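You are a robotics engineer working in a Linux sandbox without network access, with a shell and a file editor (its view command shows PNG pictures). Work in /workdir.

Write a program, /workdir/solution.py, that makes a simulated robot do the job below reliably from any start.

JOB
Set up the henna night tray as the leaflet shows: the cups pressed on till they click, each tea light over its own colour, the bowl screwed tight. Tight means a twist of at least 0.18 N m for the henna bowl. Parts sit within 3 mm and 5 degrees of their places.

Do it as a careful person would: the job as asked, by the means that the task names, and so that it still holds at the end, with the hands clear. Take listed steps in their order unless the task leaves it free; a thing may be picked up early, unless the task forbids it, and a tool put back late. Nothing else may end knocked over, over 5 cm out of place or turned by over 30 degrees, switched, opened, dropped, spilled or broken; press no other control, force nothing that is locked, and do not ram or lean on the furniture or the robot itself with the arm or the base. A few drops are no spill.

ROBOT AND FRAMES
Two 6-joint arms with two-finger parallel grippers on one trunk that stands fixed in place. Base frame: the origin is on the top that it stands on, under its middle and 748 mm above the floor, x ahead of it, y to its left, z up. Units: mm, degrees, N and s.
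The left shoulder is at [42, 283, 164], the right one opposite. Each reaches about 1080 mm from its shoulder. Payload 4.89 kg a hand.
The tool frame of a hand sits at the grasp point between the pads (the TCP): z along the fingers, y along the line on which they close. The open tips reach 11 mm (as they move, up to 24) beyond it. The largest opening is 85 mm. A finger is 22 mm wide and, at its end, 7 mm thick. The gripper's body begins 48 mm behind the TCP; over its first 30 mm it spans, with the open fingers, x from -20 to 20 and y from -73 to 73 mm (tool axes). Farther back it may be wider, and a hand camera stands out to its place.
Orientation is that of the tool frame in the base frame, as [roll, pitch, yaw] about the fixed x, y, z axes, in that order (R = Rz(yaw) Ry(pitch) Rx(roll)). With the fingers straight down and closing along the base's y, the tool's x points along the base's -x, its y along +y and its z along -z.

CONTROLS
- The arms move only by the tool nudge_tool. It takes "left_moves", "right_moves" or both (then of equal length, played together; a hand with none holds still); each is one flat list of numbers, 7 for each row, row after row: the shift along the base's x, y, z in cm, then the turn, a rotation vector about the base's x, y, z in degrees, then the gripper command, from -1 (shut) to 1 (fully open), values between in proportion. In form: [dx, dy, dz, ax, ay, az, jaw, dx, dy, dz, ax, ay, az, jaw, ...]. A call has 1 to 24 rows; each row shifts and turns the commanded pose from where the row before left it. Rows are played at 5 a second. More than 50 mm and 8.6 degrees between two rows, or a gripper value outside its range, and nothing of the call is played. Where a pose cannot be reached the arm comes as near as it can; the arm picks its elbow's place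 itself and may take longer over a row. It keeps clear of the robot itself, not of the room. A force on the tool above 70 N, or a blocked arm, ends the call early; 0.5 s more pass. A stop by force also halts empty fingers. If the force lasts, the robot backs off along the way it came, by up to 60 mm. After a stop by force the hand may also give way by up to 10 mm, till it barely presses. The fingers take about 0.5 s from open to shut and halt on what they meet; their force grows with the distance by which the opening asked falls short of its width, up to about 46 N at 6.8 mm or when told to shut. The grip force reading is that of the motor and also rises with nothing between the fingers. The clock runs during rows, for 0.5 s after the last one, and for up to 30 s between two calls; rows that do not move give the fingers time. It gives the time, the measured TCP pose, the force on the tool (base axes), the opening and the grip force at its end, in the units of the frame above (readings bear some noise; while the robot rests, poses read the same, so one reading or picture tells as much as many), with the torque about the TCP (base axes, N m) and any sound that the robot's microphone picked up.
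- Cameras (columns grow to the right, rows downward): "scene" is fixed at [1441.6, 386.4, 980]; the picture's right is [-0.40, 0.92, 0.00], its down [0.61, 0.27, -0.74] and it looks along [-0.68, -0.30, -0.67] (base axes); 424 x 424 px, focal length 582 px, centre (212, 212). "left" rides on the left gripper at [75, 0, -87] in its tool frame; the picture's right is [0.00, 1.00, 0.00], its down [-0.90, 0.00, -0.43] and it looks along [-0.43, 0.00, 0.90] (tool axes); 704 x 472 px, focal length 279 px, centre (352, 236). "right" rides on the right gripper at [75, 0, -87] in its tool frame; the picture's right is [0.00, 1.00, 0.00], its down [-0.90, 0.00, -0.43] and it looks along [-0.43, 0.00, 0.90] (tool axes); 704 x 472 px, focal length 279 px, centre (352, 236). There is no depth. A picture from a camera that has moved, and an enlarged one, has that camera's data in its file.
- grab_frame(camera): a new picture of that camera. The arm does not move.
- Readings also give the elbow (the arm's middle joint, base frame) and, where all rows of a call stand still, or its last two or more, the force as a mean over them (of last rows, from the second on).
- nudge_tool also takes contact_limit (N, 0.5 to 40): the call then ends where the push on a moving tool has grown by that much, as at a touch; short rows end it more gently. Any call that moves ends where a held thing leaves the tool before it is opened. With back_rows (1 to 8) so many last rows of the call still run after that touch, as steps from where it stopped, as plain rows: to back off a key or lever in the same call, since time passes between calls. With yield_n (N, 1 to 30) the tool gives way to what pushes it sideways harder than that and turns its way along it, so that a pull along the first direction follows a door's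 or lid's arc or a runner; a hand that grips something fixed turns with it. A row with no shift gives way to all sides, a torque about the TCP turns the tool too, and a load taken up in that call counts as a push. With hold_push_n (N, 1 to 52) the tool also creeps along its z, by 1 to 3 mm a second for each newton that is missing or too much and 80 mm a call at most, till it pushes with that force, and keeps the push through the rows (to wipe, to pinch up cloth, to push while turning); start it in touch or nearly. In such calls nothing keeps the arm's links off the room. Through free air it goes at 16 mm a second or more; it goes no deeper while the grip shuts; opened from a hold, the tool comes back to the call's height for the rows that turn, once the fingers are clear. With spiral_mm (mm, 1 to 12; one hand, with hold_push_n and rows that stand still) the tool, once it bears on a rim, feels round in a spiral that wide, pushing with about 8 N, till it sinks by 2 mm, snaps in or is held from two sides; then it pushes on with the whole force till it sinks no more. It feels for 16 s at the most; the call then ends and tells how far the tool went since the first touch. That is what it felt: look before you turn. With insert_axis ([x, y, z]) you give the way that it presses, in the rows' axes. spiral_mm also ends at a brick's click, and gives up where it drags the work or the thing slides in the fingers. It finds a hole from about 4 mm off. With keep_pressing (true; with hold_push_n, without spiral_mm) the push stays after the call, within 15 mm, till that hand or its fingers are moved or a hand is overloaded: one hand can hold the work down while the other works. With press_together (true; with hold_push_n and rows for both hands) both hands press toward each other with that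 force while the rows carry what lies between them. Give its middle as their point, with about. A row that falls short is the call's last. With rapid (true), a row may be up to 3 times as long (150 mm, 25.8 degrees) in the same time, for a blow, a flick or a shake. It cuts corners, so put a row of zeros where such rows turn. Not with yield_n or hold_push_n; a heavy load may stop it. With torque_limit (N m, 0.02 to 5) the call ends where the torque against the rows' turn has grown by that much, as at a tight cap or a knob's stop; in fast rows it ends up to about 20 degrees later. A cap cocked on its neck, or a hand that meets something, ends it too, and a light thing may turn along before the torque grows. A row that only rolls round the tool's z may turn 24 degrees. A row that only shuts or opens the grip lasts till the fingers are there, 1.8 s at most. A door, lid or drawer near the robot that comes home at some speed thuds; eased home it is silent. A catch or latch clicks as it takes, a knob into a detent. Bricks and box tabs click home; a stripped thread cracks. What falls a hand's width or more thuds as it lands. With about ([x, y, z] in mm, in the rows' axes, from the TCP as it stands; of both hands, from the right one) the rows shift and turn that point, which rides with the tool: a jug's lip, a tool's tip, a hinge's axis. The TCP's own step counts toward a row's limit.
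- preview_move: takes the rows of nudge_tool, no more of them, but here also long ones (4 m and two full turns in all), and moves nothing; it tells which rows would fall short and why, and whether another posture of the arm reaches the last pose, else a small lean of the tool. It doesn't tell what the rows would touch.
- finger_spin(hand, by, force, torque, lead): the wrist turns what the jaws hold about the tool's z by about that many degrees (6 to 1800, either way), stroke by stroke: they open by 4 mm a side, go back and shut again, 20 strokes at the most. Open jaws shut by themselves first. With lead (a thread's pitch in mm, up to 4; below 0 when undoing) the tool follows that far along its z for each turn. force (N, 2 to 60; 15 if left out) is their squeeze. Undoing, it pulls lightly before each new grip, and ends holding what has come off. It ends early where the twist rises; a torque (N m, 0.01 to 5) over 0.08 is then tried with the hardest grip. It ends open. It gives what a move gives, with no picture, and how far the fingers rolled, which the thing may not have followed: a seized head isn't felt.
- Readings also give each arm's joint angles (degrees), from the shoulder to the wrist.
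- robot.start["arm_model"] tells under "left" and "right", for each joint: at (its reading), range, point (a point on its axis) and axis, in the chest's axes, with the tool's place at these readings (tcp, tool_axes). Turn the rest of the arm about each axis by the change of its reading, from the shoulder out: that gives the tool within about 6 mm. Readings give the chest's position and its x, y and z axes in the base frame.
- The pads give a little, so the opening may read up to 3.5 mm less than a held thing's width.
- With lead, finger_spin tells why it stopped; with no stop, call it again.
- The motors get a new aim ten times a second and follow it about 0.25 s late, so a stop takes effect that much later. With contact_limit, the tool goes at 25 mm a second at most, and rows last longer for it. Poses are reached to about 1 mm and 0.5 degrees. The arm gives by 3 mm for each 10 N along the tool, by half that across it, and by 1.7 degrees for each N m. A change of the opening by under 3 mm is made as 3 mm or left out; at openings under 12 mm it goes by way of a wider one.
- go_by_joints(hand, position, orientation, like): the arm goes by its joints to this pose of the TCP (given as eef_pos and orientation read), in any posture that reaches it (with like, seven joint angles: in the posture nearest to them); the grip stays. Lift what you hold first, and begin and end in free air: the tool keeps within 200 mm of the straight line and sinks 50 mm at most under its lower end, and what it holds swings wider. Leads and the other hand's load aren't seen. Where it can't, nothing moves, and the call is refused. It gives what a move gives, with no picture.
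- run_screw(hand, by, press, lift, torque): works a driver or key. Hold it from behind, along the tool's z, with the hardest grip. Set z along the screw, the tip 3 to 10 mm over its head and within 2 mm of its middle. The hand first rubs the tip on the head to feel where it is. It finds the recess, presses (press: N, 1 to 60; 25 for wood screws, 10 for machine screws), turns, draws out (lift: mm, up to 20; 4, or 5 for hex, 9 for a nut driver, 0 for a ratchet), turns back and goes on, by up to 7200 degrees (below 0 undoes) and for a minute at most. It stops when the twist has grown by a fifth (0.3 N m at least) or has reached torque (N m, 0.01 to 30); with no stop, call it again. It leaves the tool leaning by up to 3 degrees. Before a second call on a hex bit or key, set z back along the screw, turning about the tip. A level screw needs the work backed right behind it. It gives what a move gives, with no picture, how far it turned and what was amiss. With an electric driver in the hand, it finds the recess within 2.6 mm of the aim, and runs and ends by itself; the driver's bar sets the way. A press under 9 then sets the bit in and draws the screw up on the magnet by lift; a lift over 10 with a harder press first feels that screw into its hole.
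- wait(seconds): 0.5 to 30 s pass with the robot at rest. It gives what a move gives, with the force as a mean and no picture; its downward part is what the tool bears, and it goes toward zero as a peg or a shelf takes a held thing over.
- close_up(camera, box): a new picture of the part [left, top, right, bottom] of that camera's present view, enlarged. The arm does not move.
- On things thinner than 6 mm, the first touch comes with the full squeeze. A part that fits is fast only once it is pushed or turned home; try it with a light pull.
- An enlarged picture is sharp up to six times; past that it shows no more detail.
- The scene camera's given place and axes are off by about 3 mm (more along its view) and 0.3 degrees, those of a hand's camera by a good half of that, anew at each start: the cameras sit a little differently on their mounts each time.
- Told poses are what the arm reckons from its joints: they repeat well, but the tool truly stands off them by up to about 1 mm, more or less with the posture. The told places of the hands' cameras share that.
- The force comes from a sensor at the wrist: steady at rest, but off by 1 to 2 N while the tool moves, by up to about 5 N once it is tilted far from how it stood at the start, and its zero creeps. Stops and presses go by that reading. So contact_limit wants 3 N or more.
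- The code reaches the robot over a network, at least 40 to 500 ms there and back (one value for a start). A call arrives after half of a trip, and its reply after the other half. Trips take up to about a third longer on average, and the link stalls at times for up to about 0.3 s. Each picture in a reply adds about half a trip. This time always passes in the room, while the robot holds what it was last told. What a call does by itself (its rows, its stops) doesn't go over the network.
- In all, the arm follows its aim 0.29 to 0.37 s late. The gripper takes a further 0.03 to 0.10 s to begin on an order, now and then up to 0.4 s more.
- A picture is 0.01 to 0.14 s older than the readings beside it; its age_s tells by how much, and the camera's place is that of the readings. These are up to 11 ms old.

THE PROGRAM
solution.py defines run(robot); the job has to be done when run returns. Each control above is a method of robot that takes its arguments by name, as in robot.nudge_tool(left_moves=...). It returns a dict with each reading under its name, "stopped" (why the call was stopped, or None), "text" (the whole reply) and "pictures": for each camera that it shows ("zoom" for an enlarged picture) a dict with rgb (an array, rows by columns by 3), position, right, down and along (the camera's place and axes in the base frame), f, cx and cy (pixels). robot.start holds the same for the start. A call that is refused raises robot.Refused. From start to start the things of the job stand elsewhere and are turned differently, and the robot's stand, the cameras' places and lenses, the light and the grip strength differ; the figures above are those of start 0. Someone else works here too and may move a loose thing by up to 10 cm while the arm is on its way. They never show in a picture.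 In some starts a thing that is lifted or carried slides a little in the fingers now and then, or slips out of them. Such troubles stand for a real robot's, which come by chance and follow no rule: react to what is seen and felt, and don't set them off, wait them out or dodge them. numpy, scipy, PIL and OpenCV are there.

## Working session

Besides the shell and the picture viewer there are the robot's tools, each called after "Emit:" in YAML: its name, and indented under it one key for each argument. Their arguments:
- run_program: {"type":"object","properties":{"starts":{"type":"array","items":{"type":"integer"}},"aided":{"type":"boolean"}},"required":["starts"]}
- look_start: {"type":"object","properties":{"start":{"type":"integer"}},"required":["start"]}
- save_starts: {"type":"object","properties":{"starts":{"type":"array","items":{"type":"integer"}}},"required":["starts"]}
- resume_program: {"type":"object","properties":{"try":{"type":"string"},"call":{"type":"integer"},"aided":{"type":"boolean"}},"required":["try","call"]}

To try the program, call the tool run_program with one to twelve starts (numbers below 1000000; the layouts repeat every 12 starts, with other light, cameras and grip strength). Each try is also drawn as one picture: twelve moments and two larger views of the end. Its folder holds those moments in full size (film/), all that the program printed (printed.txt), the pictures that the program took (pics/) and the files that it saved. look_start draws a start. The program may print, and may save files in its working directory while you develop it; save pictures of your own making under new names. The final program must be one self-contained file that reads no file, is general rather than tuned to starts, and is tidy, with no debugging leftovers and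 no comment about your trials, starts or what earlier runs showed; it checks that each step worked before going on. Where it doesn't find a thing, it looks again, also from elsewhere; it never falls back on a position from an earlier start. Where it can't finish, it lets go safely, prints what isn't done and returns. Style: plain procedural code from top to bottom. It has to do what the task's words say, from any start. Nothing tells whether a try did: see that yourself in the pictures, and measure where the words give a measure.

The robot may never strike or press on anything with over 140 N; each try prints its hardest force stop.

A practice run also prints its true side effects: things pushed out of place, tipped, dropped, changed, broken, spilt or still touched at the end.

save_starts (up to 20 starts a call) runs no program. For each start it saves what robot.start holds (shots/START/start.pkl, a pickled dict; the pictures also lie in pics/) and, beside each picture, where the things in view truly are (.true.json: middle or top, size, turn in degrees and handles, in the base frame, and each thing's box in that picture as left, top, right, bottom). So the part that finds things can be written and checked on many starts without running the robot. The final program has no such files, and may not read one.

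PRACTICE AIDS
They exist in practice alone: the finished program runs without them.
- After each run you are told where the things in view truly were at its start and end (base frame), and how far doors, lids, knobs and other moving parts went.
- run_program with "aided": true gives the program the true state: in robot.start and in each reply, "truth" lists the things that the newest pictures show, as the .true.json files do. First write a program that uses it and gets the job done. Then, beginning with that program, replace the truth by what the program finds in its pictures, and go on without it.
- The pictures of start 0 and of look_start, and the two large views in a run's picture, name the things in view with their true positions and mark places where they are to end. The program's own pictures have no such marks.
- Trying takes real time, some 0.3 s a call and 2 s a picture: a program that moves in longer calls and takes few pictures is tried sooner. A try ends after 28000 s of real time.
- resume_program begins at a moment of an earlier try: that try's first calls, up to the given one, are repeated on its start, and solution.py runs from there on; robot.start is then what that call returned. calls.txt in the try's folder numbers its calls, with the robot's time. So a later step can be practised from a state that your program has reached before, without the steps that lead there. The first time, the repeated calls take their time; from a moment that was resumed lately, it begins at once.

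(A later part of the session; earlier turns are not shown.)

Emit:
run_program:
  starts: [0,1,4,5,6,7,8,10,11,14,15,21]
  aided: true

```text
start 0: the program ran to its end; ended at 1332 s after 462 calls; force stops 0; side effects: none; picture: runs/026_start0/film.png
truly, at the start (base frame, mm): henna tray middle [359.0, 49.0, 39.0], turned 47.0 degrees; turned pillar middle [639.0, 291.0, 31.0], turned 47.0 degrees; cone carrier middle [612.0, 160.0, 9.0], turned 77.0 degrees; domed lid middle [350.0, -217.0, 19.0], turned -151.0 degrees; bridal henna cone middle [475.0, 232.0, 60.0], turned 47.0 degrees; tea light middle [209.0, -171.0, 8.0], turned 137.0 degrees; bridal henna cone middle [509.0, 269.0, 60.0], turned 47.0 degrees; tea light middle [226.0, -322.0, 8.0], turned 89.0 degrees; bridal henna cone middle [543.0, 305.0, 60.0], turned 47.0 degrees; tea light middle [307.0, -274.0, 8.0], turned 46.0 degrees; bridal henna cone middle [577.0, 342.0, 60.0], turned 47.0 degrees; tea light middle [298.0, -151.0, 8.0], turned -13.0 degrees; henna bowl middle [784.0, 204.0, 20.0], turned -88.0 degrees; candle cup middle [55.0, -197.0, 12.0], turned 24.0 degrees; candle cup middle [131.0, -129.0, 12.0], turned -46.0 degrees; candle cup middle [168.0, -52.0, 12.0], turned -82.0 degrees
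truly, at the end (base frame, mm): henna tray middle [358.0, 47.0, 39.0], turned 55.0 degrees; turned pillar middle [358.0, 46.0, 28.0], turned 62.0 degrees; cone carrier middle [357.0, 47.0, 68.0], turned 55.0 degrees; domed lid middle [358.0, 46.0, 130.0], turned -154.0 degrees; bridal henna cone middle [388.0, 114.0, 5.0], turned 130.0 degrees; tea light middle [340.0, 144.0, 21.0], turned -153.0 degrees; bridal henna cone middle [387.0, 90.0, 57.0], turned -168.0 degrees; tea light middle [455.0, 65.0, 21.0], turned 39.0 degrees; bridal henna cone middle [316.0, 76.0, 57.0], turned -110.0 degrees; tea light middle [376.0, -50.0, 21.0], turned -82.0 degrees; bridal henna cone middle [329.0, 5.0, 57.0], turned -109.0 degrees; tea light middle [261.0, 29.0, 21.0], turned -62.0 degrees; henna bowl middle [358.0, 47.0, 97.0], turned -90.0 degrees; candle cup middle [454.0, 64.0, 9.0], turned -36.0 degrees; candle cup middle [261.0, 29.0, 9.0], turned -81.0 degrees; candle cup middle [340.0, 143.0, 9.0], turned -72.0 degrees

start 1: the program ran to its end; ended at 1001 s after 413 calls; force stops 0; side effects: none; picture: runs/026_start1/film.png
truly, at the start (base frame, mm): henna tray middle [463.0, 58.0, 39.0], turned 89.0 degrees; turned pillar middle [493.0, 428.0, 31.0], turned 88.0 degrees; cone carrier middle [558.0, 310.0, 9.0], turned 118.0 degrees; domed lid middle [586.0, -155.0, 19.0], turned 89.0 degrees; bridal henna cone middle [407.0, 277.0, 60.0], turned 88.0 degrees; tea light middle [458.0, -232.0, 8.0], turned 89.0 degrees; bridal henna cone middle [409.0, 327.0, 60.0], turned 88.0 degrees; tea light middle [547.0, -346.0, 8.0], turned -152.0 degrees; bridal henna cone middle [411.0, 377.0, 60.0], turned 88.0 degrees; tea light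 middle [602.0, -237.0, 8.0], turned 154.0 degrees; bridal henna cone middle [413.0, 427.0, 60.0], turned 88.0 degrees; tea light middle [514.0, -175.0, 8.0], turned 174.0 degrees; henna bowl middle [603.0, 496.0, 15.0], turned 175.0 degrees; candle cup middle [379.0, -333.0, 12.0], turned -1.0 degrees; candle cup middle [365.0, -221.0, 12.0], turned 107.0 degrees; candle cup middle [283.0, -160.0, 4.0], turned 65.0 degrees
truly, at the end (base frame, mm): henna tray middle [513.0, 43.0, 39.0], turned 89.0 degrees; turned pillar middle [513.0, 43.0, 28.0], turned 51.0 degrees; cone carrier middle [513.0, 43.0, 68.0], turned 89.0 degrees; domed lid middle [513.0, 43.0, 130.0], turned 103.0 degrees; bridal henna cone middle [513.0, -9.0, 57.0], turned 102.0 degrees; tea light middle [444.0, 113.0, 21.0], turned -166.0 degrees; bridal henna cone middle [564.0, 41.0, 57.0], turned 177.0 degrees; tea light middle [442.0, -25.0, 21.0], turned -122.0 degrees; bridal henna cone middle [514.0, 94.0, 57.0], turned 87.0 degrees; tea light middle [581.0, -27.0, 21.0], turned -162.0 degrees; bridal henna cone middle [462.0, 44.0, 57.0], turned 29.0 degrees; tea light middle [583.0, 112.0, 21.0], turned 98.0 degrees; henna bowl middle [513.0, 43.0, 97.0], turned 82.0 degrees; candle cup middle [443.0, -25.0, 9.0], turned 14.0 degrees; candle cup middle [581.0, -27.0, 9.0], turned -134.0 degrees; candle cup middle [583.0, 112.0, 9.0], turned 5.0 degrees

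start 4: the program ran to its end; ended at 1414 s after 487 calls; force stops 0; side effects: none; picture: runs/026_start4/film.png
truly, at the start (base frame, mm): henna tray middle [358.0, 28.0, 39.0], turned 47.0 degrees; turned pillar middle [612.0, 297.0, 31.0], turned 47.0 degrees; cone carrier middle [586.0, 165.0, 9.0], turned 77.0 degrees; domed lid middle [308.0, -208.0, 19.0], turned 49.0 degrees; bridal henna cone middle [448.0, 237.0, 60.0], turned 47.0 degrees; tea light middle [161.0, -183.0, 8.0], turned 49.0 degrees; bridal henna cone middle [482.0, 274.0, 60.0], turned 47.0 degrees; tea light middle [209.0, -346.0, 8.0], turned -115.0 degrees; bridal henna cone middle [516.0, 311.0, 60.0], turned 47.0 degrees; tea light middle [238.0, -250.0, 8.0], turned 49.0 degrees; bridal henna cone middle [550.0, 348.0, 60.0], turned 47.0 degrees; tea light middle [212.0, -125.0, 8.0], turned 49.0 degrees; henna bowl middle [763.0, 250.0, 15.0], turned -178.0 degrees; candle cup middle [30.0, -179.0, 12.0], turned -166.0 degrees; candle cup middle [115.0, -140.0, 12.0], turned 66.0 degrees; candle cup middle [137.0, -45.0, 12.0], turned 63.0 degrees
truly, at the end (base frame, mm): henna tray middle [356.0, 29.0, 39.0], turned 46.0 degrees; turned pillar middle [356.0, 28.0, 28.0], turned 12.0 degrees; cone carrier middle [356.0, 29.0, 68.0], turned 46.0 degrees; domed lid middle [356.0, 28.0, 130.0], turned 64.0 degrees; bridal henna cone middle [392.0, 66.0, 57.0], turned -133.0 degrees; tea light middle [354.0, 126.0, 21.0], turned 169.0 degrees; bridal henna cone middle [315.0, 64.0, 52.0], turned 99.0 degrees; tea light middle [454.0, 30.0, 21.0], turned -84.0 degrees; bridal henna cone middle [516.0, 311.0, 60.0], turned 47.0 degrees; tea light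 middle [356.0, -69.0, 21.0], turned 128.0 degrees; bridal henna cone middle [550.0, 348.0, 60.0], turned 47.0 degrees; tea light middle [259.0, 27.0, 21.0], turned -11.0 degrees; henna bowl middle [356.0, 29.0, 97.0], turned -113.0 degrees; candle cup middle [454.0, 30.0, 9.0], turned 134.0 degrees; candle cup middle [258.0, 27.0, 9.0], turned 21.0 degrees; candle cup middle [355.0, 127.0, 9.0], turned 154.0 degrees

start 5: the program ran to its end; ended at 1457 s after 491 calls; force stops 0; side effects: none; picture: runs/026_start5/film.png
truly, at the start (base frame, mm): henna tray middle [368.0, 48.0, 39.0], turned 39.0 degrees; turned pillar middle [677.0, 248.0, 31.0], turned 37.0 degrees; cone carrier middle [629.0, 122.0, 9.0], turned 67.0 degrees; domed lid middle [302.0, -186.0, 19.0], turned 138.0 degrees; bridal henna cone middle [506.0, 217.0, 60.0], turned 37.0 degrees; tea light middle [152.0, -136.0, 8.0], turned 67.0 degrees; bridal henna cone middle [545.0, 248.0, 60.0], turned 37.0 degrees; tea light middle [188.0, -301.0, 8.0], turned -90.0 degrees; bridal henna cone middle [585.0, 278.0, 60.0], turned 37.0 degrees; tea light middle [227.0, -226.0, 8.0], turned 35.0 degrees; bridal henna cone middle [625.0, 308.0, 60.0], turned 37.0 degrees; tea light middle [240.0, -140.0, 8.0], turned -78.0 degrees; henna bowl middle [749.0, 146.0, 20.0], turned -53.0 degrees; candle cup middle [52.0, -146.0, 12.0], turned 53.0 degrees; candle cup middle [99.0, -93.0, 12.0], turned -51.0 degrees; candle cup middle [193.0, -36.0, 12.0], turned -72.0 degrees
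truly, at the end (base frame, mm): henna tray middle [368.0, 48.0, 39.0], turned 39.0 degrees; turned pillar middle [368.0, 48.0, 28.0], turned 36.0 degrees; cone carrier middle [368.0, 47.0, 68.0], turned 41.0 degrees; domed lid middle [367.0, 5.0, 16.0], turned 148.0 degrees; bridal henna cone middle [470.0, 118.0, 13.0], turned 7.0 degrees; tea light middle [378.0, 145.0, 21.0], turned 47.0 degrees; bridal henna cone middle [332.0, 86.0, 57.0], turned 108.0 degrees; tea light middle [465.0, 38.0, 21.0], turned -96.0 degrees; bridal henna cone middle [407.0, 108.0, 4.0], turned -59.0 degrees; tea light middle [358.0, -50.0, 21.0], turned 180.0 degrees; bridal henna cone middle [402.0, 6.0, 57.0], turned 122.0 degrees; tea light middle [271.0, 58.0, 21.0], turned -129.0 degrees; henna bowl middle [485.0, 156.0, 18.0], turned 35.0 degrees; candle cup middle [358.0, -50.0, 9.0], turned -178.0 degrees; candle cup middle [270.0, 58.0, 9.0], turned -57.0 degrees; candle cup middle [378.0, 145.0, 9.0], turned -109.0 degrees

start 6: the program ran to its end; ended at 1727 s after 508 calls; force stops 0; side effects: ht cone0 on the floor; picture: runs/026_start6/film.png
truly, at the start (base frame, mm): henna tray middle [502.0, 59.0, 42.0], turned 97.0 degrees; turned pillar middle [468.0, 419.0, 34.0], turned 94.0 degrees; cone carrier middle [608.0, 304.0, 12.0], turned 178.0 degrees; domed lid middle [638.0, -137.0, 22.0], turned -145.0 degrees; bridal henna cone middle [399.0, 259.0, 63.0], turned 94.0 degrees; tea light middle [531.0, -235.0, 11.0], turned -20.0 degrees; bridal henna cone middle [395.0, 309.0, 63.0], turned 94.0 degrees; tea light middle [464.0, -237.0, 11.0], turned -59.0 degrees; bridal henna cone middle [392.0, 359.0, 63.0], turned 94.0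 degrees; tea light middle [606.0, -234.0, 11.0], turned 94.0 degrees; bridal henna cone middle [389.0, 408.0, 63.0], turned 94.0 degrees; tea light middle [520.0, -168.0, 11.0], turned -49.0 degrees; henna bowl middle [311.0, 420.0, 17.0], turned 35.0 degrees; candle cup middle [431.0, -323.0, 15.0], turned 4.0 degrees; candle cup middle [392.0, -251.0, 15.0], turned -180.0 degrees; candle cup middle [366.0, -174.0, 11.0], turned -25.0 degrees
truly, at the end (base frame, mm): henna tray middle [502.0, 59.0, 42.0], turned 97.0 degrees; turned pillar middle [502.0, 60.0, 31.0], turned -30.0 degrees; cone carrier middle [502.0, 59.0, 71.0], turned -173.0 degrees; domed lid middle [503.0, 23.0, 14.0], turned -19.0 degrees; bridal henna cone middle [793.0, -91.0, -738.0], turned -77.0 degrees; tea light middle [456.0, 153.0, 8.0], turned 43.0 degrees; bridal henna cone middle [395.0, 309.0, 63.0], turned 94.0 degrees; tea light middle [442.0, -18.0, 24.0], turned -127.0 degrees; bridal henna cone middle [392.0, 359.0, 63.0], turned 94.0 degrees; tea light middle [579.0, -1.0, 24.0], turned -144.0 degrees; bridal henna cone middle [389.0, 408.0, 63.0], turned 94.0 degrees; tea light middle [562.0, 137.0, 24.0], turned -132.0 degrees; henna bowl middle [428.0, 401.0, 26.0], turned 70.0 degrees; candle cup middle [425.0, 119.0, 12.0], turned 56.0 degrees; candle cup middle [562.0, 136.0, 12.0], turned -83.0 degrees; candle cup middle [579.0, -2.0, 12.0], turned 18.0 degrees

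start 7: the program ran to its end; ended at 1690 s after 617 calls; force stops 0; side effects: none; picture: runs/026_start7/film.png
truly, at the start (base frame, mm): henna tray middle [341.0, 43.0, 41.0], turned 48.0 degrees; turned pillar middle [603.0, 307.0, 33.0], turned 48.0 degrees; cone carrier middle [631.0, 148.0, 11.0], turned 159.0 degrees; domed lid middle [302.0, -182.0, 21.0], turned -114.0 degrees; bridal henna cone middle [440.0, 244.0, 62.0], turned 48.0 degrees; tea light middle [173.0, -229.0, 10.0], turned 150.0 degrees; bridal henna cone middle [474.0, 281.0, 62.0], turned 48.0 degrees; tea light middle [186.0, -362.0, 10.0], turned -58.0 degrees; bridal henna cone middle [507.0, 319.0, 62.0], turned 48.0 degrees; tea light middle [264.0, -257.0, 10.0], turned -160.0 degrees; bridal henna cone middle [540.0, 356.0, 62.0], turned 48.0 degrees; tea light middle [229.0, -146.0, 10.0], turned 23.0 degrees; henna bowl middle [697.0, 266.0, 22.0], turned 55.0 degrees; candle cup middle [49.0, -189.0, 14.0], turned -42.0 degrees; candle cup middle [68.0, -103.0, 14.0], turned 128.0 degrees; candle cup middle [124.0, -20.0, 11.0], turned -149.0 degrees
truly, at the end (base frame, mm): henna tray middle [402.0, -10.0, 41.0], turned 58.0 degrees; turned pillar middle [402.0, -10.0, 30.0], turned 21.0 degrees; cone carrier middle [402.0, -9.0, 70.0], turned 148.0 degrees; domed lid middle [402.0, -10.0, 132.0], turned 33.0 degrees; bridal henna cone middle [430.0, 36.0, 59.0], turned -104.0 degrees; tea light middle [424.0, -105.0, 23.0], turned -92.0 degrees; bridal henna cone middle [357.0, 18.0, 59.0], turned -29.0 degrees; tea light middle [498.0, 12.0, 23.0], turned 15.0 degrees; bridal henna cone middle [374.0, -52.0, 59.0], turned -127.0 degrees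; tea light middle [380.0, 87.0, 23.0], turned -27.0 degrees; bridal henna cone middle [447.0, -37.0, 59.0], turned -49.0 degrees; tea light middle [306.0, -31.0, 23.0], turned -24.0 degrees; henna bowl middle [402.0, -10.0, 99.0], turned -5.0 degrees; candle cup middle [497.0, 12.0, 11.0], turned -90.0 degrees; candle cup middle [306.0, -32.0, 11.0], turned 142.0 degrees; candle cup middle [380.0, 86.0, 11.0], turned 157.0 degrees

start 8: the program ran to its end; ended at 1420 s after 438 calls; force stops 0; side effects: none; picture: runs/026_start8/film.png
truly, at the start (base frame, mm): henna tray middle [351.0, 1.0, 40.0], turned 44.0 degrees; turned pillar middle [643.0, 247.0, 32.0], turned 40.0 degrees; cone carrier middle [552.0, 121.0, 10.0], turned -142.0 degrees; domed lid middle [242.0, -195.0, 20.0], turned -52.0 degrees; bridal henna cone middle [472.0, 209.0, 61.0], turned 40.0 degrees; tea light middle [130.0, -207.0, 9.0], turned 166.0 degrees; bridal henna cone middle [511.0, 241.0, 61.0], turned 40.0 degrees; tea light middle [167.0, -388.0, 9.0], turned -20.0 degrees; bridal henna cone middle [549.0, 273.0, 61.0], turned 40.0 degrees; tea light middle [186.0, -264.0, 9.0], turned -113.0 degrees; bridal henna cone middle [588.0, 305.0, 61.0], turned 40.0 degrees; tea light middle [202.0, -144.0, 9.0], turned 43.0 degrees; henna bowl middle [734.0, 180.0, 21.0], turned -162.0 degrees; candle cup middle [6.0, -188.0, 13.0], turned -13.0 degrees; candle cup middle [91.0, -141.0, 13.0], turned -47.0 degrees; candle cup middle [148.0, -87.0, 13.0], turned -47.0 degrees
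truly, at the end (base frame, mm): henna tray middle [350.0, 1.0, 40.0], turned 43.0 degrees; turned pillar middle [350.0, 1.0, 29.0], turned 66.0 degrees; cone carrier middle [350.0, 1.0, 69.0], turned -137.0 degrees; domed lid middle [350.0, 0.0, 131.0], turned -25.0 degrees; bridal henna cone middle [388.0, 35.0, 58.0], turned -128.0 degrees; tea light middle [353.0, 99.0, 22.0], turned -76.0 degrees; bridal henna cone middle [335.0, 71.0, 5.0], turned 35.0 degrees; tea light middle [448.0, -2.0, 22.0], turned 20.0 degrees; bridal henna cone middle [510.0, -21.0, 0.0], turned 14.0 degrees; tea light middle [346.0, -97.0, 22.0], turned -10.0 degrees; bridal henna cone middle [588.0, 305.0, 61.0], turned 40.0 degrees; tea light middle [252.0, 5.0, 22.0], turned -19.0 degrees; henna bowl middle [350.0, 1.0, 98.0], turned 140.0 degrees; candle cup middle [448.0, -3.0, 10.0], turned -60.0 degrees; candle cup middle [252.0, 5.0, 10.0], turned -94.0 degrees; candle cup middle [354.0, 99.0, 10.0], turned 41.0 degrees

start 10: the program ran to its end; ended at 1114 s after 483 calls; force stops 0; side effects: none; picture: runs/026_start10/film.png
truly, at the start (base frame, mm): henna tray middle [531.0, -22.0, 45.0], turned 86.0 degrees; turned pillar middle [544.0, 341.0, 37.0], turned 86.0 degrees; cone carrier middle [605.0, 221.0, 15.0], turned 116.0 degrees; domed lid middle [604.0, -216.0, 25.0], turned 78.0 degrees; bridal henna cone middle [452.0, 192.0, 66.0], turned 86.0 degrees; tea light middle [504.0, -306.0, 14.0], turned -128.0 degrees; bridal henna cone middle [456.0, 242.0, 66.0], turned 86.0 degrees; tea light middle [597.0, -413.0, 14.0], turned 26.0 degrees; bridal henna cone middle [460.0, 292.0, 66.0], turned 86.0 degrees; tea light middle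 [627.0, -333.0, 14.0], turned -57.0 degrees; bridal henna cone middle [464.0, 342.0, 66.0], turned 86.0 degrees; tea light middle [522.0, -224.0, 14.0], turned 29.0 degrees; henna bowl middle [714.0, 388.0, 21.0], turned -43.0 degrees; candle cup middle [402.0, -388.0, 18.0], turned -4.0 degrees; candle cup middle [408.0, -311.0, 18.0], turned -4.0 degrees; candle cup middle [354.0, -233.0, 14.0], turned -163.0 degrees
truly, at the end (base frame, mm): henna tray middle [530.0, -22.0, 45.0], turned 97.0 degrees; turned pillar middle [530.0, -21.0, 34.0], turned 60.0 degrees; cone carrier middle [530.0, -22.0, 74.0], turned 97.0 degrees; domed lid middle [531.0, -22.0, 136.0], turned 99.0 degrees; bridal henna cone middle [524.0, 29.0, 63.0], turned -77.0 degrees; tea light middle [453.0, 39.0, 27.0], turned 7.0 degrees; bridal henna cone middle [478.0, -28.0, 63.0], turned 167.0 degrees; tea light middle [591.0, 56.0, 27.0], turned 137.0 degrees; bridal henna cone middle [537.0, -73.0, 63.0], turned 119.0 degrees; tea light middle [608.0, -83.0, 27.0], turned 106.0 degrees; bridal henna cone middle [580.0, -16.0, 63.0], turned -14.0 degrees; tea light middle [469.0, -100.0, 27.0], turned 61.0 degrees; henna bowl middle [530.0, -22.0, 103.0], turned 105.0 degrees; candle cup middle [590.0, 55.0, 15.0], turned -43.0 degrees; candle cup middle [470.0, -99.0, 15.0], turned 17.0 degrees; candle cup middle [453.0, 38.0, 15.0], turned -15.0 degrees

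start 11: the program ran to its end; ended at 1664 s after 565 calls; force stops 0; side effects: none; picture: runs/026_start11/film.png
truly, at the start (base frame, mm): henna tray middle [351.0, -63.0, 44.0], turned 134.0 degrees; turned pillar middle [74.0, 191.0, 36.0], turned 138.0 degrees; cone carrier middle [206.0, 167.0, 14.0], turned 168.0 degrees; domed lid middle [589.0, -89.0, 24.0], turned -129.0 degrees; bridal henna cone middle [136.0, 28.0, 65.0], turned 138.0 degrees; tea light middle [575.0, -254.0, 13.0], turned -14.0 degrees; bridal henna cone middle [99.0, 62.0, 65.0], turned 138.0 degrees; tea light middle [735.0, -223.0, 13.0], turned 46.0 degrees; bridal henna cone middle [61.0, 95.0, 65.0], turned 138.0 degrees; tea light middle [637.0, -155.0, 13.0], turned -112.0 degrees; bridal henna cone middle [24.0, 128.0, 65.0], turned 138.0 degrees; tea light middle [491.0, -185.0, 13.0], turned -40.0 degrees; henna bowl middle [160.0, 281.0, 25.0], turned 48.0 degrees; candle cup middle [575.0, -390.0, 17.0], turned 25.0 degrees; candle cup middle [500.0, -320.0, 17.0], turned 123.0 degrees; candle cup middle [408.0, -294.0, 14.0], turned 7.0 degrees
truly, at the end (base frame, mm): henna tray middle [350.0, -64.0, 44.0], turned 133.0 degrees; turned pillar middle [350.0, -64.0, 33.0], turned 81.0 degrees; cone carrier middle [350.0, -64.0, 73.0], turned 133.0 degrees; domed lid middle [350.0, -64.0, 135.0], turned -115.0 degrees; bridal henna cone middle [385.0, -102.0, 62.0], turned 137.0 degrees; tea light middle [252.0, -61.0, 26.0], turned 118.0 degrees; bridal henna cone middle [388.0, -30.0, 62.0], turned 73.0 degrees; tea light middle [347.0, -163.0, 26.0], turned 90.0 degrees; bridal henna cone middle [313.0, -26.0, 62.0], turned -152.0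 degrees; tea light middle [448.0, -68.0, 26.0], turned -65.0 degrees; bridal henna cone middle [312.0, -100.0, 62.0], turned 166.0 degrees; tea light middle [352.0, 34.0, 26.0], turned -117.0 degrees; henna bowl middle [350.0, -64.0, 102.0], turned -31.0 degrees; candle cup middle [347.0, -162.0, 14.0], turned 100.0 degrees; candle cup middle [353.0, 34.0, 14.0], turned 61.0 degrees; candle cup middle [448.0, -68.0, 14.0], turned 165.0 degrees

start 14: the program ran to its end; ended at 1440 s after 473 calls; force stops 0; side effects: none; picture: runs/026_start14/film.png
truly, at the start (base frame, mm): henna tray middle [362.0, -28.0, 39.0], turned 139.0 degrees; turned pillar middle [103.0, 259.0, 31.0], turned -47.0 degrees; cone carrier middle [222.0, 206.0, 9.0], turned 170.0 degrees; domed lid middle [571.0, -87.0, 19.0], turned -96.0 degrees; bridal henna cone middle [157.0, 66.0, 60.0], turned 140.0 degrees; tea light middle [589.0, -202.0, 8.0], turned 140.0 degrees; bridal henna cone middle [118.0, 98.0, 60.0], turned 140.0 degrees; tea light middle [744.0, -190.0, 8.0], turned 38.0 degrees; bridal henna cone middle [80.0, 130.0, 60.0], turned 140.0 degrees; tea light middle [673.0, -72.0, 8.0], turned -33.0 degrees; bridal henna cone middle [42.0, 162.0, 60.0], turned 140.0 degrees; tea light middle [529.0, -153.0, 8.0], turned 140.0 degrees; henna bowl middle [173.0, 319.0, 20.0], turned 50.0 degrees; candle cup middle [617.0, -351.0, 12.0], turned 127.0 degrees; candle cup middle [539.0, -262.0, 12.0], turned 50.0 degrees; candle cup middle [479.0, -213.0, 12.0], turned 50.0 degrees
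truly, at the end (base frame, mm): henna tray middle [361.0, -30.0, 39.0], turned 139.0 degrees; turned pillar middle [360.0, -30.0, 28.0], turned 74.0 degrees; cone carrier middle [361.0, -30.0, 68.0], turned 139.0 degrees; domed lid middle [361.0, -30.0, 130.0], turned -77.0 degrees; bridal henna cone middle [400.0, -65.0, 57.0], turned 143.0 degrees; tea light middle [263.0, -36.0, 21.0], turned -141.0 degrees; bridal henna cone middle [329.0, 35.0, 4.0], turned 56.0 degrees; tea light middle [355.0, 68.0, 21.0], turned 86.0 degrees; bridal henna cone middle [395.0, 9.0, 57.0], turned 29.0 degrees; tea light middle [458.0, -24.0, 21.0], turned 61.0 degrees; bridal henna cone middle [295.0, -10.0, 4.0], turned -162.0 degrees; tea light middle [435.0, -62.0, 16.0], turned 62.0 degrees; henna bowl middle [361.0, -30.0, 97.0], turned -27.0 degrees; candle cup middle [367.0, -128.0, 9.0], turned 86.0 degrees; candle cup middle [355.0, 68.0, 9.0], turned -86.0 degrees; candle cup middle [459.0, -24.0, 9.0], turned 53.0 degrees

start 15: the program ran to its end; ended at 894 s after 394 calls; force stops 0; side effects: none; picture: runs/026_start15/film.png
truly, at the start (base frame, mm): henna tray middle [484.0, 24.0, 40.0], turned 90.0 degrees; turned pillar middle [479.0, 399.0, 32.0], turned 88.0 degrees; cone carrier middle [545.0, 281.0, 10.0], turned 118.0 degrees; domed lid middle [583.0, -172.0, 20.0], turned -76.0 degrees; bridal henna cone middle [394.0, 247.0, 61.0], turned 88.0 degrees; tea light middle [535.0, -251.0, 9.0], turned -89.0 degrees; bridal henna cone middle [396.0, 297.0, 61.0], turned 88.0 degrees; tea light middle [603.0, -357.0, 9.0], turned 46.0 degrees; bridal henna cone middle [397.0, 347.0, 61.0], turned 88.0 degrees; tea light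 middle [592.0, -280.0, 9.0], turned -33.0 degrees; bridal henna cone middle [399.0, 397.0, 61.0], turned 88.0 degrees; tea light middle [459.0, -182.0, 9.0], turned 88.0 degrees; henna bowl middle [604.0, 389.0, 21.0], turned -2.0 degrees; candle cup middle [376.0, -335.0, 13.0], turned -2.0 degrees; candle cup middle [364.0, -259.0, 13.0], turned -120.0 degrees; candle cup middle [341.0, -183.0, 13.0], turned 84.0 degrees
truly, at the end (base frame, mm): henna tray middle [482.0, 24.0, 40.0], turned 89.0 degrees; turned pillar middle [482.0, 24.0, 29.0], turned 36.0 degrees; cone carrier middle [482.0, 24.0, 69.0], turned 88.0 degrees; domed lid middle [482.0, 25.0, 131.0], turned -57.0 degrees; bridal henna cone middle [481.0, -26.0, 58.0], turned 58.0 degrees; tea light middle [550.0, -47.0, 23.0], turned 31.0 degrees; bridal henna cone middle [534.0, 23.0, 58.0], turned -168.0 degrees; tea light middle [411.0, -44.0, 23.0], turned -1.0 degrees; bridal henna cone middle [485.0, 76.0, 58.0], turned 80.0 degrees; tea light middle [414.0, 95.0, 23.0], turned 11.0 degrees; bridal henna cone middle [431.0, 25.0, 58.0], turned 147.0 degrees; tea light middle [552.0, 93.0, 23.0], turned 86.0 degrees; henna bowl middle [482.0, 24.0, 98.0], turned -62.0 degrees; candle cup middle [414.0, 95.0, 11.0], turned 129.0 degrees; candle cup middle [553.0, 92.0, 11.0], turned -142.0 degrees; candle cup middle [550.0, -46.0, 11.0], turned -172.0 degrees

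start 21: the program ran to its end; ended at 1429 s after 504 calls; force stops 0; side effects: none; picture: runs/026_start21/film.png
truly, at the start (base frame, mm): henna tray middle [384.0, 23.0, 45.0], turned 44.0 degrees; turned pillar middle [653.0, 253.0, 37.0], turned 67.0 degrees; cone carrier middle [618.0, 122.0, 15.0], turned -29.0 degrees; domed lid middle [292.0, -212.0, 25.0], turned 36.0 degrees; bridal henna cone middle [467.0, 239.0, 66.0], turned 45.0 degrees; tea light middle [176.0, -169.0, 14.0], turned 3.0 degrees; bridal henna cone middle [502.0, 274.0, 66.0], turned 45.0 degrees; tea light middle [121.0, -308.0, 14.0], turned 139.0 degrees; bridal henna cone middle [538.0, 309.0, 66.0], turned 45.0 degrees; tea light middle [209.0, -218.0, 14.0], turned 119.0 degrees; bridal henna cone middle [573.0, 344.0, 66.0], turned 45.0 degrees; tea light middle [280.0, -134.0, 14.0], turned -70.0 degrees; henna bowl middle [747.0, 188.0, 26.0], turned 51.0 degrees; candle cup middle [45.0, -139.0, 18.0], turned -54.0 degrees; candle cup middle [108.0, -93.0, 18.0], turned -54.0 degrees; candle cup middle [165.0, -19.0, 18.0], turned -50.0 degrees
truly, at the end (base frame, mm): henna tray middle [382.0, 22.0, 45.0], turned 44.0 degrees; turned pillar middle [382.0, 22.0, 34.0], turned 36.0 degrees; cone carrier middle [382.0, 22.0, 74.0], turned -46.0 degrees; domed lid middle [382.0, 21.0, 136.0], turned 41.0 degrees; bridal henna cone middle [418.0, 57.0, 63.0], turned -127.0 degrees; tea light middle [383.0, 120.0, 27.0], turned 107.0 degrees; bridal henna cone middle [345.0, -13.0, 63.0], turned -30.0 degrees; tea light middle [480.0, 22.0, 27.0], turned -133.0 degrees; bridal henna cone middle [419.0, -16.0, 63.0], turned 119.0 degrees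; tea light middle [381.0, -76.0, 27.0], turned -136.0 degrees; bridal henna cone middle [573.0, 344.0, 66.0], turned 45.0 degrees; tea light middle [284.0, 23.0, 27.0], turned -2.0 degrees; henna bowl middle [382.0, 22.0, 103.0], turned -4.0 degrees; candle cup middle [480.0, 21.0, 15.0], turned -114.0 degrees; candle cup middle [284.0, 23.0, 15.0], turned -32.0 degrees; candle cup middle [383.0, 120.0, 15.0], turned -110.0 degrees
```

```bash
cd /workdir; ./dr 26 all; grep -l CRASH runs/026*/log.txt
```

```text
0 c109/v33 cup [417, 0, 66] ok 55s [388, -17, 2] t19 {"dropped')": 1}
0 c175/v50 light [357, -136, 72] ok 33s [371, -162, -7] t0 {"dropped')": 1}
0 c300/v81 lid [353, -99, 148] ok 31s [394, -108, -2] t13 {"dropped')": 1}
0 c328/v90 cone [403, 117, 94] FAIL 176s [438, 151, 10] t90 {"dropped')": 1, "step time') Traceb": 1}
0 c372/v107 cone [381, 148, 163] ok 119s [438, 151, 10] t90 {"dropped')": 1}
0 c415/v118 cone [510, 225, 218] ok 145s [438, 151, 10] t90 {"dropped')": 1, 'does not come to r': 1}
1 c48/v21 cup [490, -109, 49] ok 45s [458, -134, 0] t0 {"dropped')": 1}
1 c189/v55 light [512, -235, 52] ok 34s [526, -282, 0] t0 {"dropped')": 1}
1 c365/v102 cone [460, 45, 94] ok 108s [460, 100, 0] t86 {"dropped')": 1}
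4 c167/v47 light [331, -114, 81] ok 29s [464, -126, -8] t0 {"dropped')": 1}
4 c233/v66 pillar [358, 29, 115] ok 40s [392, 65, 3] t0 {"dropped')": 1}
4 c279/v79 bowl [742, 227, 56] ok 259s [778, 205, 2] t62 {"dropped')": 1, 'no clear way for t': 1}
4 c389/v104 cone [318, 65, 78] FAIL 131s [303, 57, -7] t17 {"dropped')": 1, 'is no longer where': 2, "step time') Traceb": 1}
5 c219/v65 carrier [432, 88, 145] ok 74s [476, 116, 8] t0 {"dropped')": 1}
5 c250/v74 bowl [424, 63, 116] FAIL 48s [481, 153, 38] t164 {"dropped')": 1, 'cannot be taken wh': 8}
5 c300/v92 cone [408, 80, 92] ok 80s [425, 137, -10] t28 {"dropped')": 1}
5 c348/v108 cone [378, 68, 152] FAIL 399s [526, 117, 11] t93 {"dropped')": 1, 'hand did not arriv': 1}
6 c222/v90 light [602, -202, 68] ok 36s [616, -228, 2] t0 {"dropped')": 1}
6 c276/v108 light [425, 120, 38] FAIL 22s [456, 153, 0] t0 {"dropped')": 1, 'cannot be taken wh': 7}
6 c320/v121 pillar [495, 132, 118] ok 108s [489, 113, 22] t96 {"dropped')": 1}
6 c403/v142 bowl [472, 339, 54] FAIL 73s [444, 395, 16] t64 {"dropped')": 1, 'cannot be taken wh': 8}
6 c425/v150 lid [518, 35, 135] FAIL 247s  {"dropped')": 1, "step time') Traceb": 1}
6 c481/v179 cone [504, 49, 119] FAIL 161s  {"dropped')": 1, "step time') Traceb": 1}
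7 c75/v32 cup [130, -58, 27] ok 47s [131, -53, 2] t0 {"dropped')": 1}
7 c128/v45 cup [93, -253, 26] ok 73s [85, -259, 2] t0 {"dropped')": 1}
7 c277/v82 carrier [632, 148, 118] ok 44s [632, 150, 2] t0 {"dropped')": 1}
7 c335/v97 lid [367, -92, 152] ok 100s [328, -158, 22] t113 {"dropped')": 1}
7 c380/v112 cone [438, 190, 96] ok 400s [458, 218, 2] t84 {"dropped')": 1}
7 c533/v142 cone [390, -11, 186] ok 156s [370, 59, 37] t107 {"dropped')": 1, 'is no longer where': 1}
7 c583/v157 cone [545, 208, 99] ok 69s [550, 268, 4] t86 {"dropped')": 1}
8 c220/v60 pillar [350, 1, 116] ok 44s [369, 14, -2] t1 {"dropped')": 1}
8 c304/v82 lid [319, -80, 151] ok 48s [296, -127, 6] t36 {"dropped')": 1}
8 c349/v96 cone [314, 40, 94] FAIL 80s  {"dropped')": 1, "step time') Traceb": 1}
8 c389/v116 cone [452, 40, 95] FAIL 232s  {"dropped')": 1, "step time') Traceb": 1}
10 c48/v21 cup [466, 52, 56] ok 50s [446, 47, 2] t0 {"dropped')": 1}
10 c118/v38 cup [522, -286, 70] ok 97s [503, -389, 30] t179 {"dropped')": 1}
10 c205/v60 light [506, -192, 57] ok 47s [523, -222, 6] t0 {"dropped')": 1, 'is no longer where': 1}
10 c241/v73 light [611, -209, 87] ok 30s [702, -331, -2] t0 {"dropped')": 1}
10 c284/v86 pillar [536, 168, 121] ok 36s [537, 222, 6] t0 {"dropped')": 1}
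10 c327/v99 bowl [691, 349, 141] ok 180s [665, 389, 10] t61 {"dropped')": 1}
10 c390/v114 cone [522, 29, 84] ok 30s [522, 28, 3] t1 {"dropped')": 1}
10 c447/v131 cone [582, -15, 99] ok 45s [582, 6, 3] t2 {"dropped')": 1}
11 c164/v43 light [449, -65, 70] ok 43s [519, -75, -3] t0 {"dropped')": 1}
11 c236/v62 light [348, -160, 40] FAIL 422s  {"dropped')": 1, "step time') Traceb": 1}
11 c347/v119 pillar [73, 191, 120] ok 58s [73, 194, 4] t0 {"dropped')": 1}
11 c430/v139 lid [561, -81, 154] ok 50s [598, -107, 4] t0 {"dropped')": 1}
11 c472/v152 cone [244, 17, 158] ok 93s [202, 31, 21] t95 {"dropped')": 1}
11 c511/v163 cone [168, 44, 97] ok 129s [142, 81, 25] t99 {"dropped')": 1, 'met something on t': 1}
14 c69/v25 cup [367, 58, 52] ok 100s [408, 70, 26] t163 {"dropped')": 1}
14 c196/v60 light [438, -36, 66] ok 81s [445, -64, 15] t90 {"dropped')": 1}
14 c266/v77 pillar [156, 201, 115] ok 74s [35, 252, 9] t84 {"dropped')": 1}
14 c390/v107 cone [350, 35, 138] ok 67s [278, 62, -4] t83 {"dropped')": 1}
14 c418/v116 cone [297, 18, 93] FAIL 81s  {"dropped')": 1, "step time') Traceb": 1}
15 c88/v29 cup [378, -308, 51] ok 43s [374, -334, 2] t0 {"dropped')": 1}
15 c275/v75 lid [529, -67, 147] ok 25s [541, -154, 2] t0 {"dropped')": 1}
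15 c302/v84 cone [411, 192, 186] ok 44s [393, 244, 0] t4 {"dropped')": 1}
15 c349/v99 cone [460, 148, 95] ok 86s [437, 215, 29] t100 {"dropped')": 1}
21 c68/v25 cup [286, 23, 55] ok 51s [272, 13, 7] t15 {"dropped')": 1}
21 c156/v46 light [283, -36, 57] ok 79s [303, -144, 18] t89 {"dropped')": 1}
21 c317/v88 lid [372, -40, 159] ok 311s [183, -221, 32] t129 {"dropped')": 1}
21 c417/v127 cone [345, 60, 84] FAIL 91s [352, 77, 1] t18 {"dropped')": 1, 'is no longer where': 1, "step time') Traceb": 1}
21 c451/v142 cone [344, 44, 91] ok 105s [372, 49, 4] t24 {"dropped')": 1}
[(('bowl', False), 2), (('bowl', True), 2), (('carrier', True), 2), (('cone', False), 8), (('cone', True), 15), (('cup', True), 9), (('lid', False), 1), (('lid', True), 6), (('light', False), 2), (('light', True), 9), (('pillar', True), 6)]
```

```bash
cd /workdir && cat src/72_search.py; cat lg
```

```text
# ---------------------------------------------------------------- finding the parts
# A part is a dict of kind, colour, pose, state (loose, held or set) and the fingers' play round it.
# Once it is taken, it has its hand and its grip, which is its pose in the tool's frame. Once it is
# set, it has its place in the tray's frame and the number of its step; "fastened" marks that it has
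# been pressed or screwed on and may not be lifted again.

# The tilts at which each kind may come to rest, the likeliest first.
RESTING = {"cup": (0, 20, 60, 180, 40, 80, 160, 100), "light": (0, 17, 90, 35, 55),
           "pillar": (0, 90, 15, 80, 70), "carrier": (0, 6, 14, 22), "bowl": (0, 61, 18, 80, 45, 180),
           "lid": (0, 12, 130, 30, 112, 148), "cone": (0, 85, 93, 14, 102, 76, 111, 26, 64, 50, 38)}
# The kinds that are not of brass: their colours, and the lines on which these show.
COLOURS = {"light": ("pink", "green"), "pillar": ("red",), "cone": ("green",)}
COLOURED = {"light": circle_edge(9, 14), "pillar": circle_edge(8, 37), "cone head": circle_edge(5, 106),
            "cone": np.vstack([circle_edge(5, 106, spacing=5), line_edge(20 * UP, 68 * UP, 4)])}


def centre_of(kind, pose):
    return apply(pose, (0, 0, MODELS[kind]["height"] / 2))


def shape_of(kind, pose):
    """A standing cone shows only its head; the rest is in the rack or the carrier."""
    return "cone head" if kind == "cone" and tilt_of(pose) < 20 else kind


def missing_kinds():
    known = [part["kind"] for part in JOB["parts"]]
    return [kind for kind, count in COUNTS.items() if known.count(kind) < count]


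def forget(part):
    JOB["parts"] = [other for other in JOB["parts"] if other is not part]
    JOB["last seen"][part["kind"]] = centre_of(part["kind"], part["pose"])
    JOB["searched"][part["kind"]] = []


def is_taken(kind, pose, without=None):
    """Whether a known part is where this one would be."""
    def size(kind):
        return min(MODELS[kind]["radius"], MODELS[kind]["height"] / 2)

    def overlaps(part):
        here, there = centre_of(kind, pose), centre_of(part["kind"], part["pose"])
        return (np.linalg.norm(here - there) < size(kind) + size(part["kind"]) - 5
                or part["state"] == "loose" and apart(here, there) < 25)

    return any(overlaps(part) for part in JOB["parts"] if part is not without)


def add_maps(view, middle):
    """Gives the view its maps for the search: of the colours, and of the edges in eight directions.

    The latter tell how much more of an edge there is near each pixel than farther off.
    """
    if "edges" in view:
        return
    pixel, maps = np.linalg.norm(middle - view["eye"][:3, 3]) / view["f"], []
    near = cv2.getStructuringElement(cv2.MORPH_ELLIPSE, (2 * int(1.6 / pixel + 0.7) + 1,) * 2)
    for cos, sin, _ in map(heading, np.arange(0, 180, 22.5)):
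        strength = edge_strength(view["slopes"], -sin, cos) ** 2
        edge = cv2.dilate(np.float32(strength / (strength + 80)), near)
        edge = edge - 0.8 * cv2.blur(edge, (int(28 / pixel),) * 2)
        maps.append(np.where(view["clear"], edge, np.float32(0.2)))
    view["edges"] = np.array(maps)
    for kind, colours in COLOURS.items():
        masks = [has_colour(view["rgb"], colour) for colour in colours]
        view[kind] = np.any([*masks, view["clear"] == 0], axis=0)


def resting_pose(kind, tilt):
    """The pose of a part that lies at this tilt on the ground, with its centre over the origin."""
    pose = turn(y=tilt)
    lowest = (np.array(SECTIONS[kind]) @ (pose[2, 0], pose[2, 2])).min()
    return shift(-pose[0, 2] * MODELS[kind]["height"] / 2, 0, -lowest) @ pose


def attitudes(kind, tilt):
    """All the ways in which a part may lie at this tilt; a dropped one may lie on other things."""
    grounds = {0, MAT}
    if kind in JOB["last seen"] and tilt < 25:
        grounds |= {FLOOR + place[2, 3] for name, _, place in steps() if name == kind}
    if kind in JOB["last seen"] and kind == "cone" and 75 < tilt < 95:
        grounds |= {2 * MAT, RACK_TOP}
    spins = range(0, 90, 5) if kind == "carrier" else [0]
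    step = {"carrier": 45, "cone": 5 if tilt > 20 else 20}.get(kind, 15 if 30 < tilt < 150 else 30)
    return [shift(z=JOB["table"] + ground) @ turn(z=yaw) @ resting_pose(kind, tilt) @ turn(z=spin)
            for ground in grounds for yaw in (range(0, 360, step) if tilt % 180 else [0]) for spin in spins]


def square_grid(half, step):
    span = np.arange(-half + step / 2, half, step)
    return np.dstack([*np.meshgrid(span, span), np.zeros((len(span),) * 2)]).reshape(-1, 3)


def pixels_at(view, points, offsets):
    """For each offset, the rows and columns at which the points show."""
    middle = points.mean(axis=0)
    pixels, moves = project(view, points), project(view, middle + offsets) - project(view, middle) + 0.5
    return tuple(np.clip(pixels[:, k] + moves[:, k, None], 0, size - 1).astype(int)
                 for k, size in zip((1, 0), view["clear"].shape))


def edge_scores(kind, pose, views, offsets):
    """For each offset of the pose, how much of the outline has an edge of the views near it."""
    scores = []
    for view in views:
        edges = outline(shape_of(kind, pose), pose, view["eye"][:3, 3], 90)
        ways = project(view, edges[:, :3] + edges[:, 3:]) - project(view, edges[:, :3])
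        rows, columns = pixels_at(view, edges[:, :3], offsets)
        scores.append(view["edges"][np.round(bearing(ways.T) / 22.5).astype(int) % 8, rows, columns])
    return np.mean([score.mean(axis=1) for score in scores], axis=0)


def colour_allows(kind, pose, views, offsets):
    """For each offset of the pose, whether the colours there would do for this kind."""
    if kind not in COLOURS:
        return np.ones(len(offsets), bool)
    points = apply(pose, COLOURED[shape_of(kind, pose)][::3, :3])
    return np.mean([view[kind][pixels_at(view, points, offsets)] for view in views], axis=(0, 2)) > 0.35


def likely_poses(kind, poses, views, middle, radius, without=None):
    """The best scores and poses among these poses, each shifted all over a round patch."""
    found, offsets = [], square_grid(45, 2.5)
    for view in views:
        add_maps(view, middle)
    for tile in middle * (1, 1, 0) + square_grid(45 * np.ceil(radius / 45), 90):
        for pose in poses if apart(tile, middle) < radius + 30 else ():
            pose, scores = shift(*tile) @ pose, np.zeros(len(offsets))
            allowed = colour_allows(kind, pose, views, offsets)
            if not allowed.any():
                continue
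            scores[allowed] = edge_scores(kind, pose, views, offsets[allowed])
            peaks = (scores == ndimage.maximum_filter(scores.reshape(36, 36), 7).ravel()) & (scores > 0.22)
            found += [(score, shift(*offset) @ pose) for score, offset in zip(scores[peaks], offsets[peaks])]
    best = []
    for score, pose in reversed(ranked(found)):
        if len(best) < 12 and not is_taken(kind, pose, without):
            if sum(apart(centre_of(kind, pose), centre_of(kind, other)) < 12 for _, other in best) < 2:
                best.append((score, pose))
    return best


def climb(kind, pose, views):
    """Tips and shifts a pose step by step for as long as its edge score grows; gives both."""
    offsets, angle, best = square_grid(2.25, 1.5), 2.5 if kind == "cone" else 5, (pose, -1.0)
    moves = np.diag([0, 0, 2, angle, angle, angle])[1:]
    for _ in range(8):
        for move in np.vstack([moves, -moves[1:]]):
            trial = nudged(pose, move, centre_of(kind, pose))
            scores = edge_scores(kind, trial, views, offsets)
            best = best_of([best, (shift(*offsets[scores.argmax()]) @ trial, scores.max())])
        if best[0] is pose:
            break
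        pose = best[0]
    return best


def colour_share(kind, pose, views, colour):
    """How much of the part's body has this colour in the views."""
    points = apply(pose, COLOURED[shape_of(kind, pose)][:, :3])
    shown = [has_colour(sample(view["rgb"], project(view, points)[None])[0], colour)[in_sight(view, points)]
             for view in views]
    return np.concatenate([*shown, [False]]).mean()


def sight_of(kind, pose, view):
    return in_sight(view, apply(pose, MODELS[shape_of(kind, pose)]["edges"][:, :3])).mean()


def settle(kind, rough, views):
    """A part's pose from a rough one, and its support, each view being allowed a small error."""
    best, shape = (rough, 0.0), shape_of(kind, rough)
    lean = 0.3 if tilt_of(rough) < 3 and kind != "cone" else 8
    for reaches in ((2, 1.6, 1.3, 1, 0.8), (3.5, 3, 2.5, 2, 1.6, 1.3, 1, 0.8)):
        pose, _ = fit(shape, rough, views, (3, 3, 2, lean, lean, 8), reaches)
        shares = [sight_of(kind, pose, view) for view in views]
        borne = [fit(shape, pose, [view], [0.5] * 6, (1.2, 0.8, 0.6))[1] * max(share, 0.6)
                 for view, share in zip(views, shares)]
        best = best_of([best, (pose, sum(borne) / max(sum(shares), 0.8))])
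    return best


def detect(kind, tilt, views, middle, radius):
    """The parts of this kind and about this tilt that the views seem to show, with their merits."""
    found = []
    for score, rough in likely_poses(kind, attitudes(kind, tilt), views, middle, radius):
        if tilt:
            rough, score = climb(kind, rough, views)
        pose, borne = settle(kind, rough, views)
        shares = [(colour_share(kind, pose, views, colour), colour) for colour in COLOURS.get(kind, ())]
        share, colour = max(shares, default=(0.8, None))
        merit = score + borne + 0.5 * (share - 0.8)
        if sum(sight_of(kind, pose, view) for view in views) < 1.3:
            merit = min(merit, 0.8 + merit / 20)
        merit -= 0.15 * sum(np.linalg.norm(centre_of(kind, pose) - place) < 8 for place in JOB["refuted"])
        if share > 0.4:
            found.append((merit, dict(kind=kind, pose=pose, colour=colour, state="loose", play=PLAY)))
    return found


def is_wanted(part):
    return part["kind"] in missing_kinds() and not is_taken(part["kind"], part["pose"])


def take_stock(patches):
    """Brings the list of parts up to date from patches (views, middle, radius).

    Gives the places where a part that is still missing might be, the likeliest first.
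    """
    for views, _, _ in patches:
        for part in JOB["parts"]:
            kind, pose = part["kind"], part["pose"]
            if part["state"] == "loose" and sum(sight_of(kind, pose, view) for view in views) > 1.5:
                if settle(kind, pose, views)[1] < 0.4:
                    forget(part)
    found, last = [], max(map(len, RESTING.values())) - 1
    for rank in range(last + 1):
        found += [item for kind in missing_kinds() if rank < len(RESTING[kind])
                  for patch in patches for item in detect(kind, RESTING[kind][rank], *patch)]
        for merit, part in reversed(ranked(found)):
            if merit > (0.94 if rank == last else 1.05 if rank else 1.0) and is_wanted(part):
                JOB["parts"].append(part)
    return [centre_of(part["kind"], part["pose"]) for merit, part in reversed(ranked(found))
            if merit > 0.6 and is_wanted(part)]


def mark_rack():
    """Takes the rack to run under the standing cones."""
    feet = np.array([apply(part["pose"], (0, 0, 90)) for part in JOB["parts"]
                     if shape_of(part["kind"], part["pose"]) == "cone head" and part["state"] == "loose"])
    if len(feet) == COUNTS["cone"]:
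        along = np.linalg.svd(feet - feet.mean(axis=0))[2][0]
        pose = shift(*feet.mean(axis=0)[:2], JOB["table"]) @ turn(z=bearing(along))
        JOB["fixtures"]["rack"] = block(0, RACK_TOP + 2, 0, 104, 15, pose)


def seek(kind, hints=()):
    """Looks at one place after another till no part of this kind is missing."""
    tray, visited, hints = JOB["tray"][:3, 3], JOB["searched"].setdefault(kind, []), list(hints)
    anchors = [mat[0][:3, 3] for mat in JOB["mats"]] or [tray]
    if kind in JOB["last seen"]:
        anchors = [JOB["last seen"][kind]]
    places = [anchor + reach * heading(angle) for reach, step in ((0, 360), (210, 60), (390, 30))
              for anchor in anchors for angle in range(0, 360, step)]
    while kind in missing_kinds() and len(visited) < 40 and (hints or places):
        hinted = bool(hints)
        middle = np.r_[(hints or places).pop(0)[:2], JOB["table"] + 20]
        is_new = all(apart(middle, place) > 40 or hinted > close for place, close in visited)
        if is_new and apart(middle, tray) < 620:
            visited.append((middle, hinted))
            radius = 90 if hinted else 170
            found = take_stock([(overlook(middle, radius, 180), middle, radius)])
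            hints += [] if hinted else found[:1]


def survey():
    """Finds all parts, on and round the mats."""
    middles = [mat[0][:3, 3] for mat in JOB["mats"]]
    lowest = min(JOB["aim"].values(), key=lambda pose: pose[2, 3])
    middles.sort(key=lambda middle: apart(middle, lowest[:3, 3]))
    patches = [(overlook(middle, 230), middle, 260) for middle in middles]
    if patches:
        find_mats([view for views, _, _ in patches for view in views])
    hints = take_stock(patches)[:3]
    for kind in missing_kinds():
        seek(kind, hints)
    mark_rack()
#!/bin/bash
# lg RUN START FROMCALL TOCALL
f=$(ls -d /workdir/runs/$(printf %03d $1)_start$2*)/log.txt
awk -v a=$3 -v b=$4 '{n=substr($1,2)+0} !/^\[/{n=m} {m=n} n>=a&&n<=b' $f | sed -E 's/ [0-9]+s r[0-9]+\]/]/; s/   \. nudge_//; s/contact_limit/cl/; s/, /,/g; s/stopped in row/row/; s/\(<([a-z]+) +[a-z]* ?(held|loose)[^>]*>/(\1/' | tr -d "'" | cut -c1-${5:-260}
```

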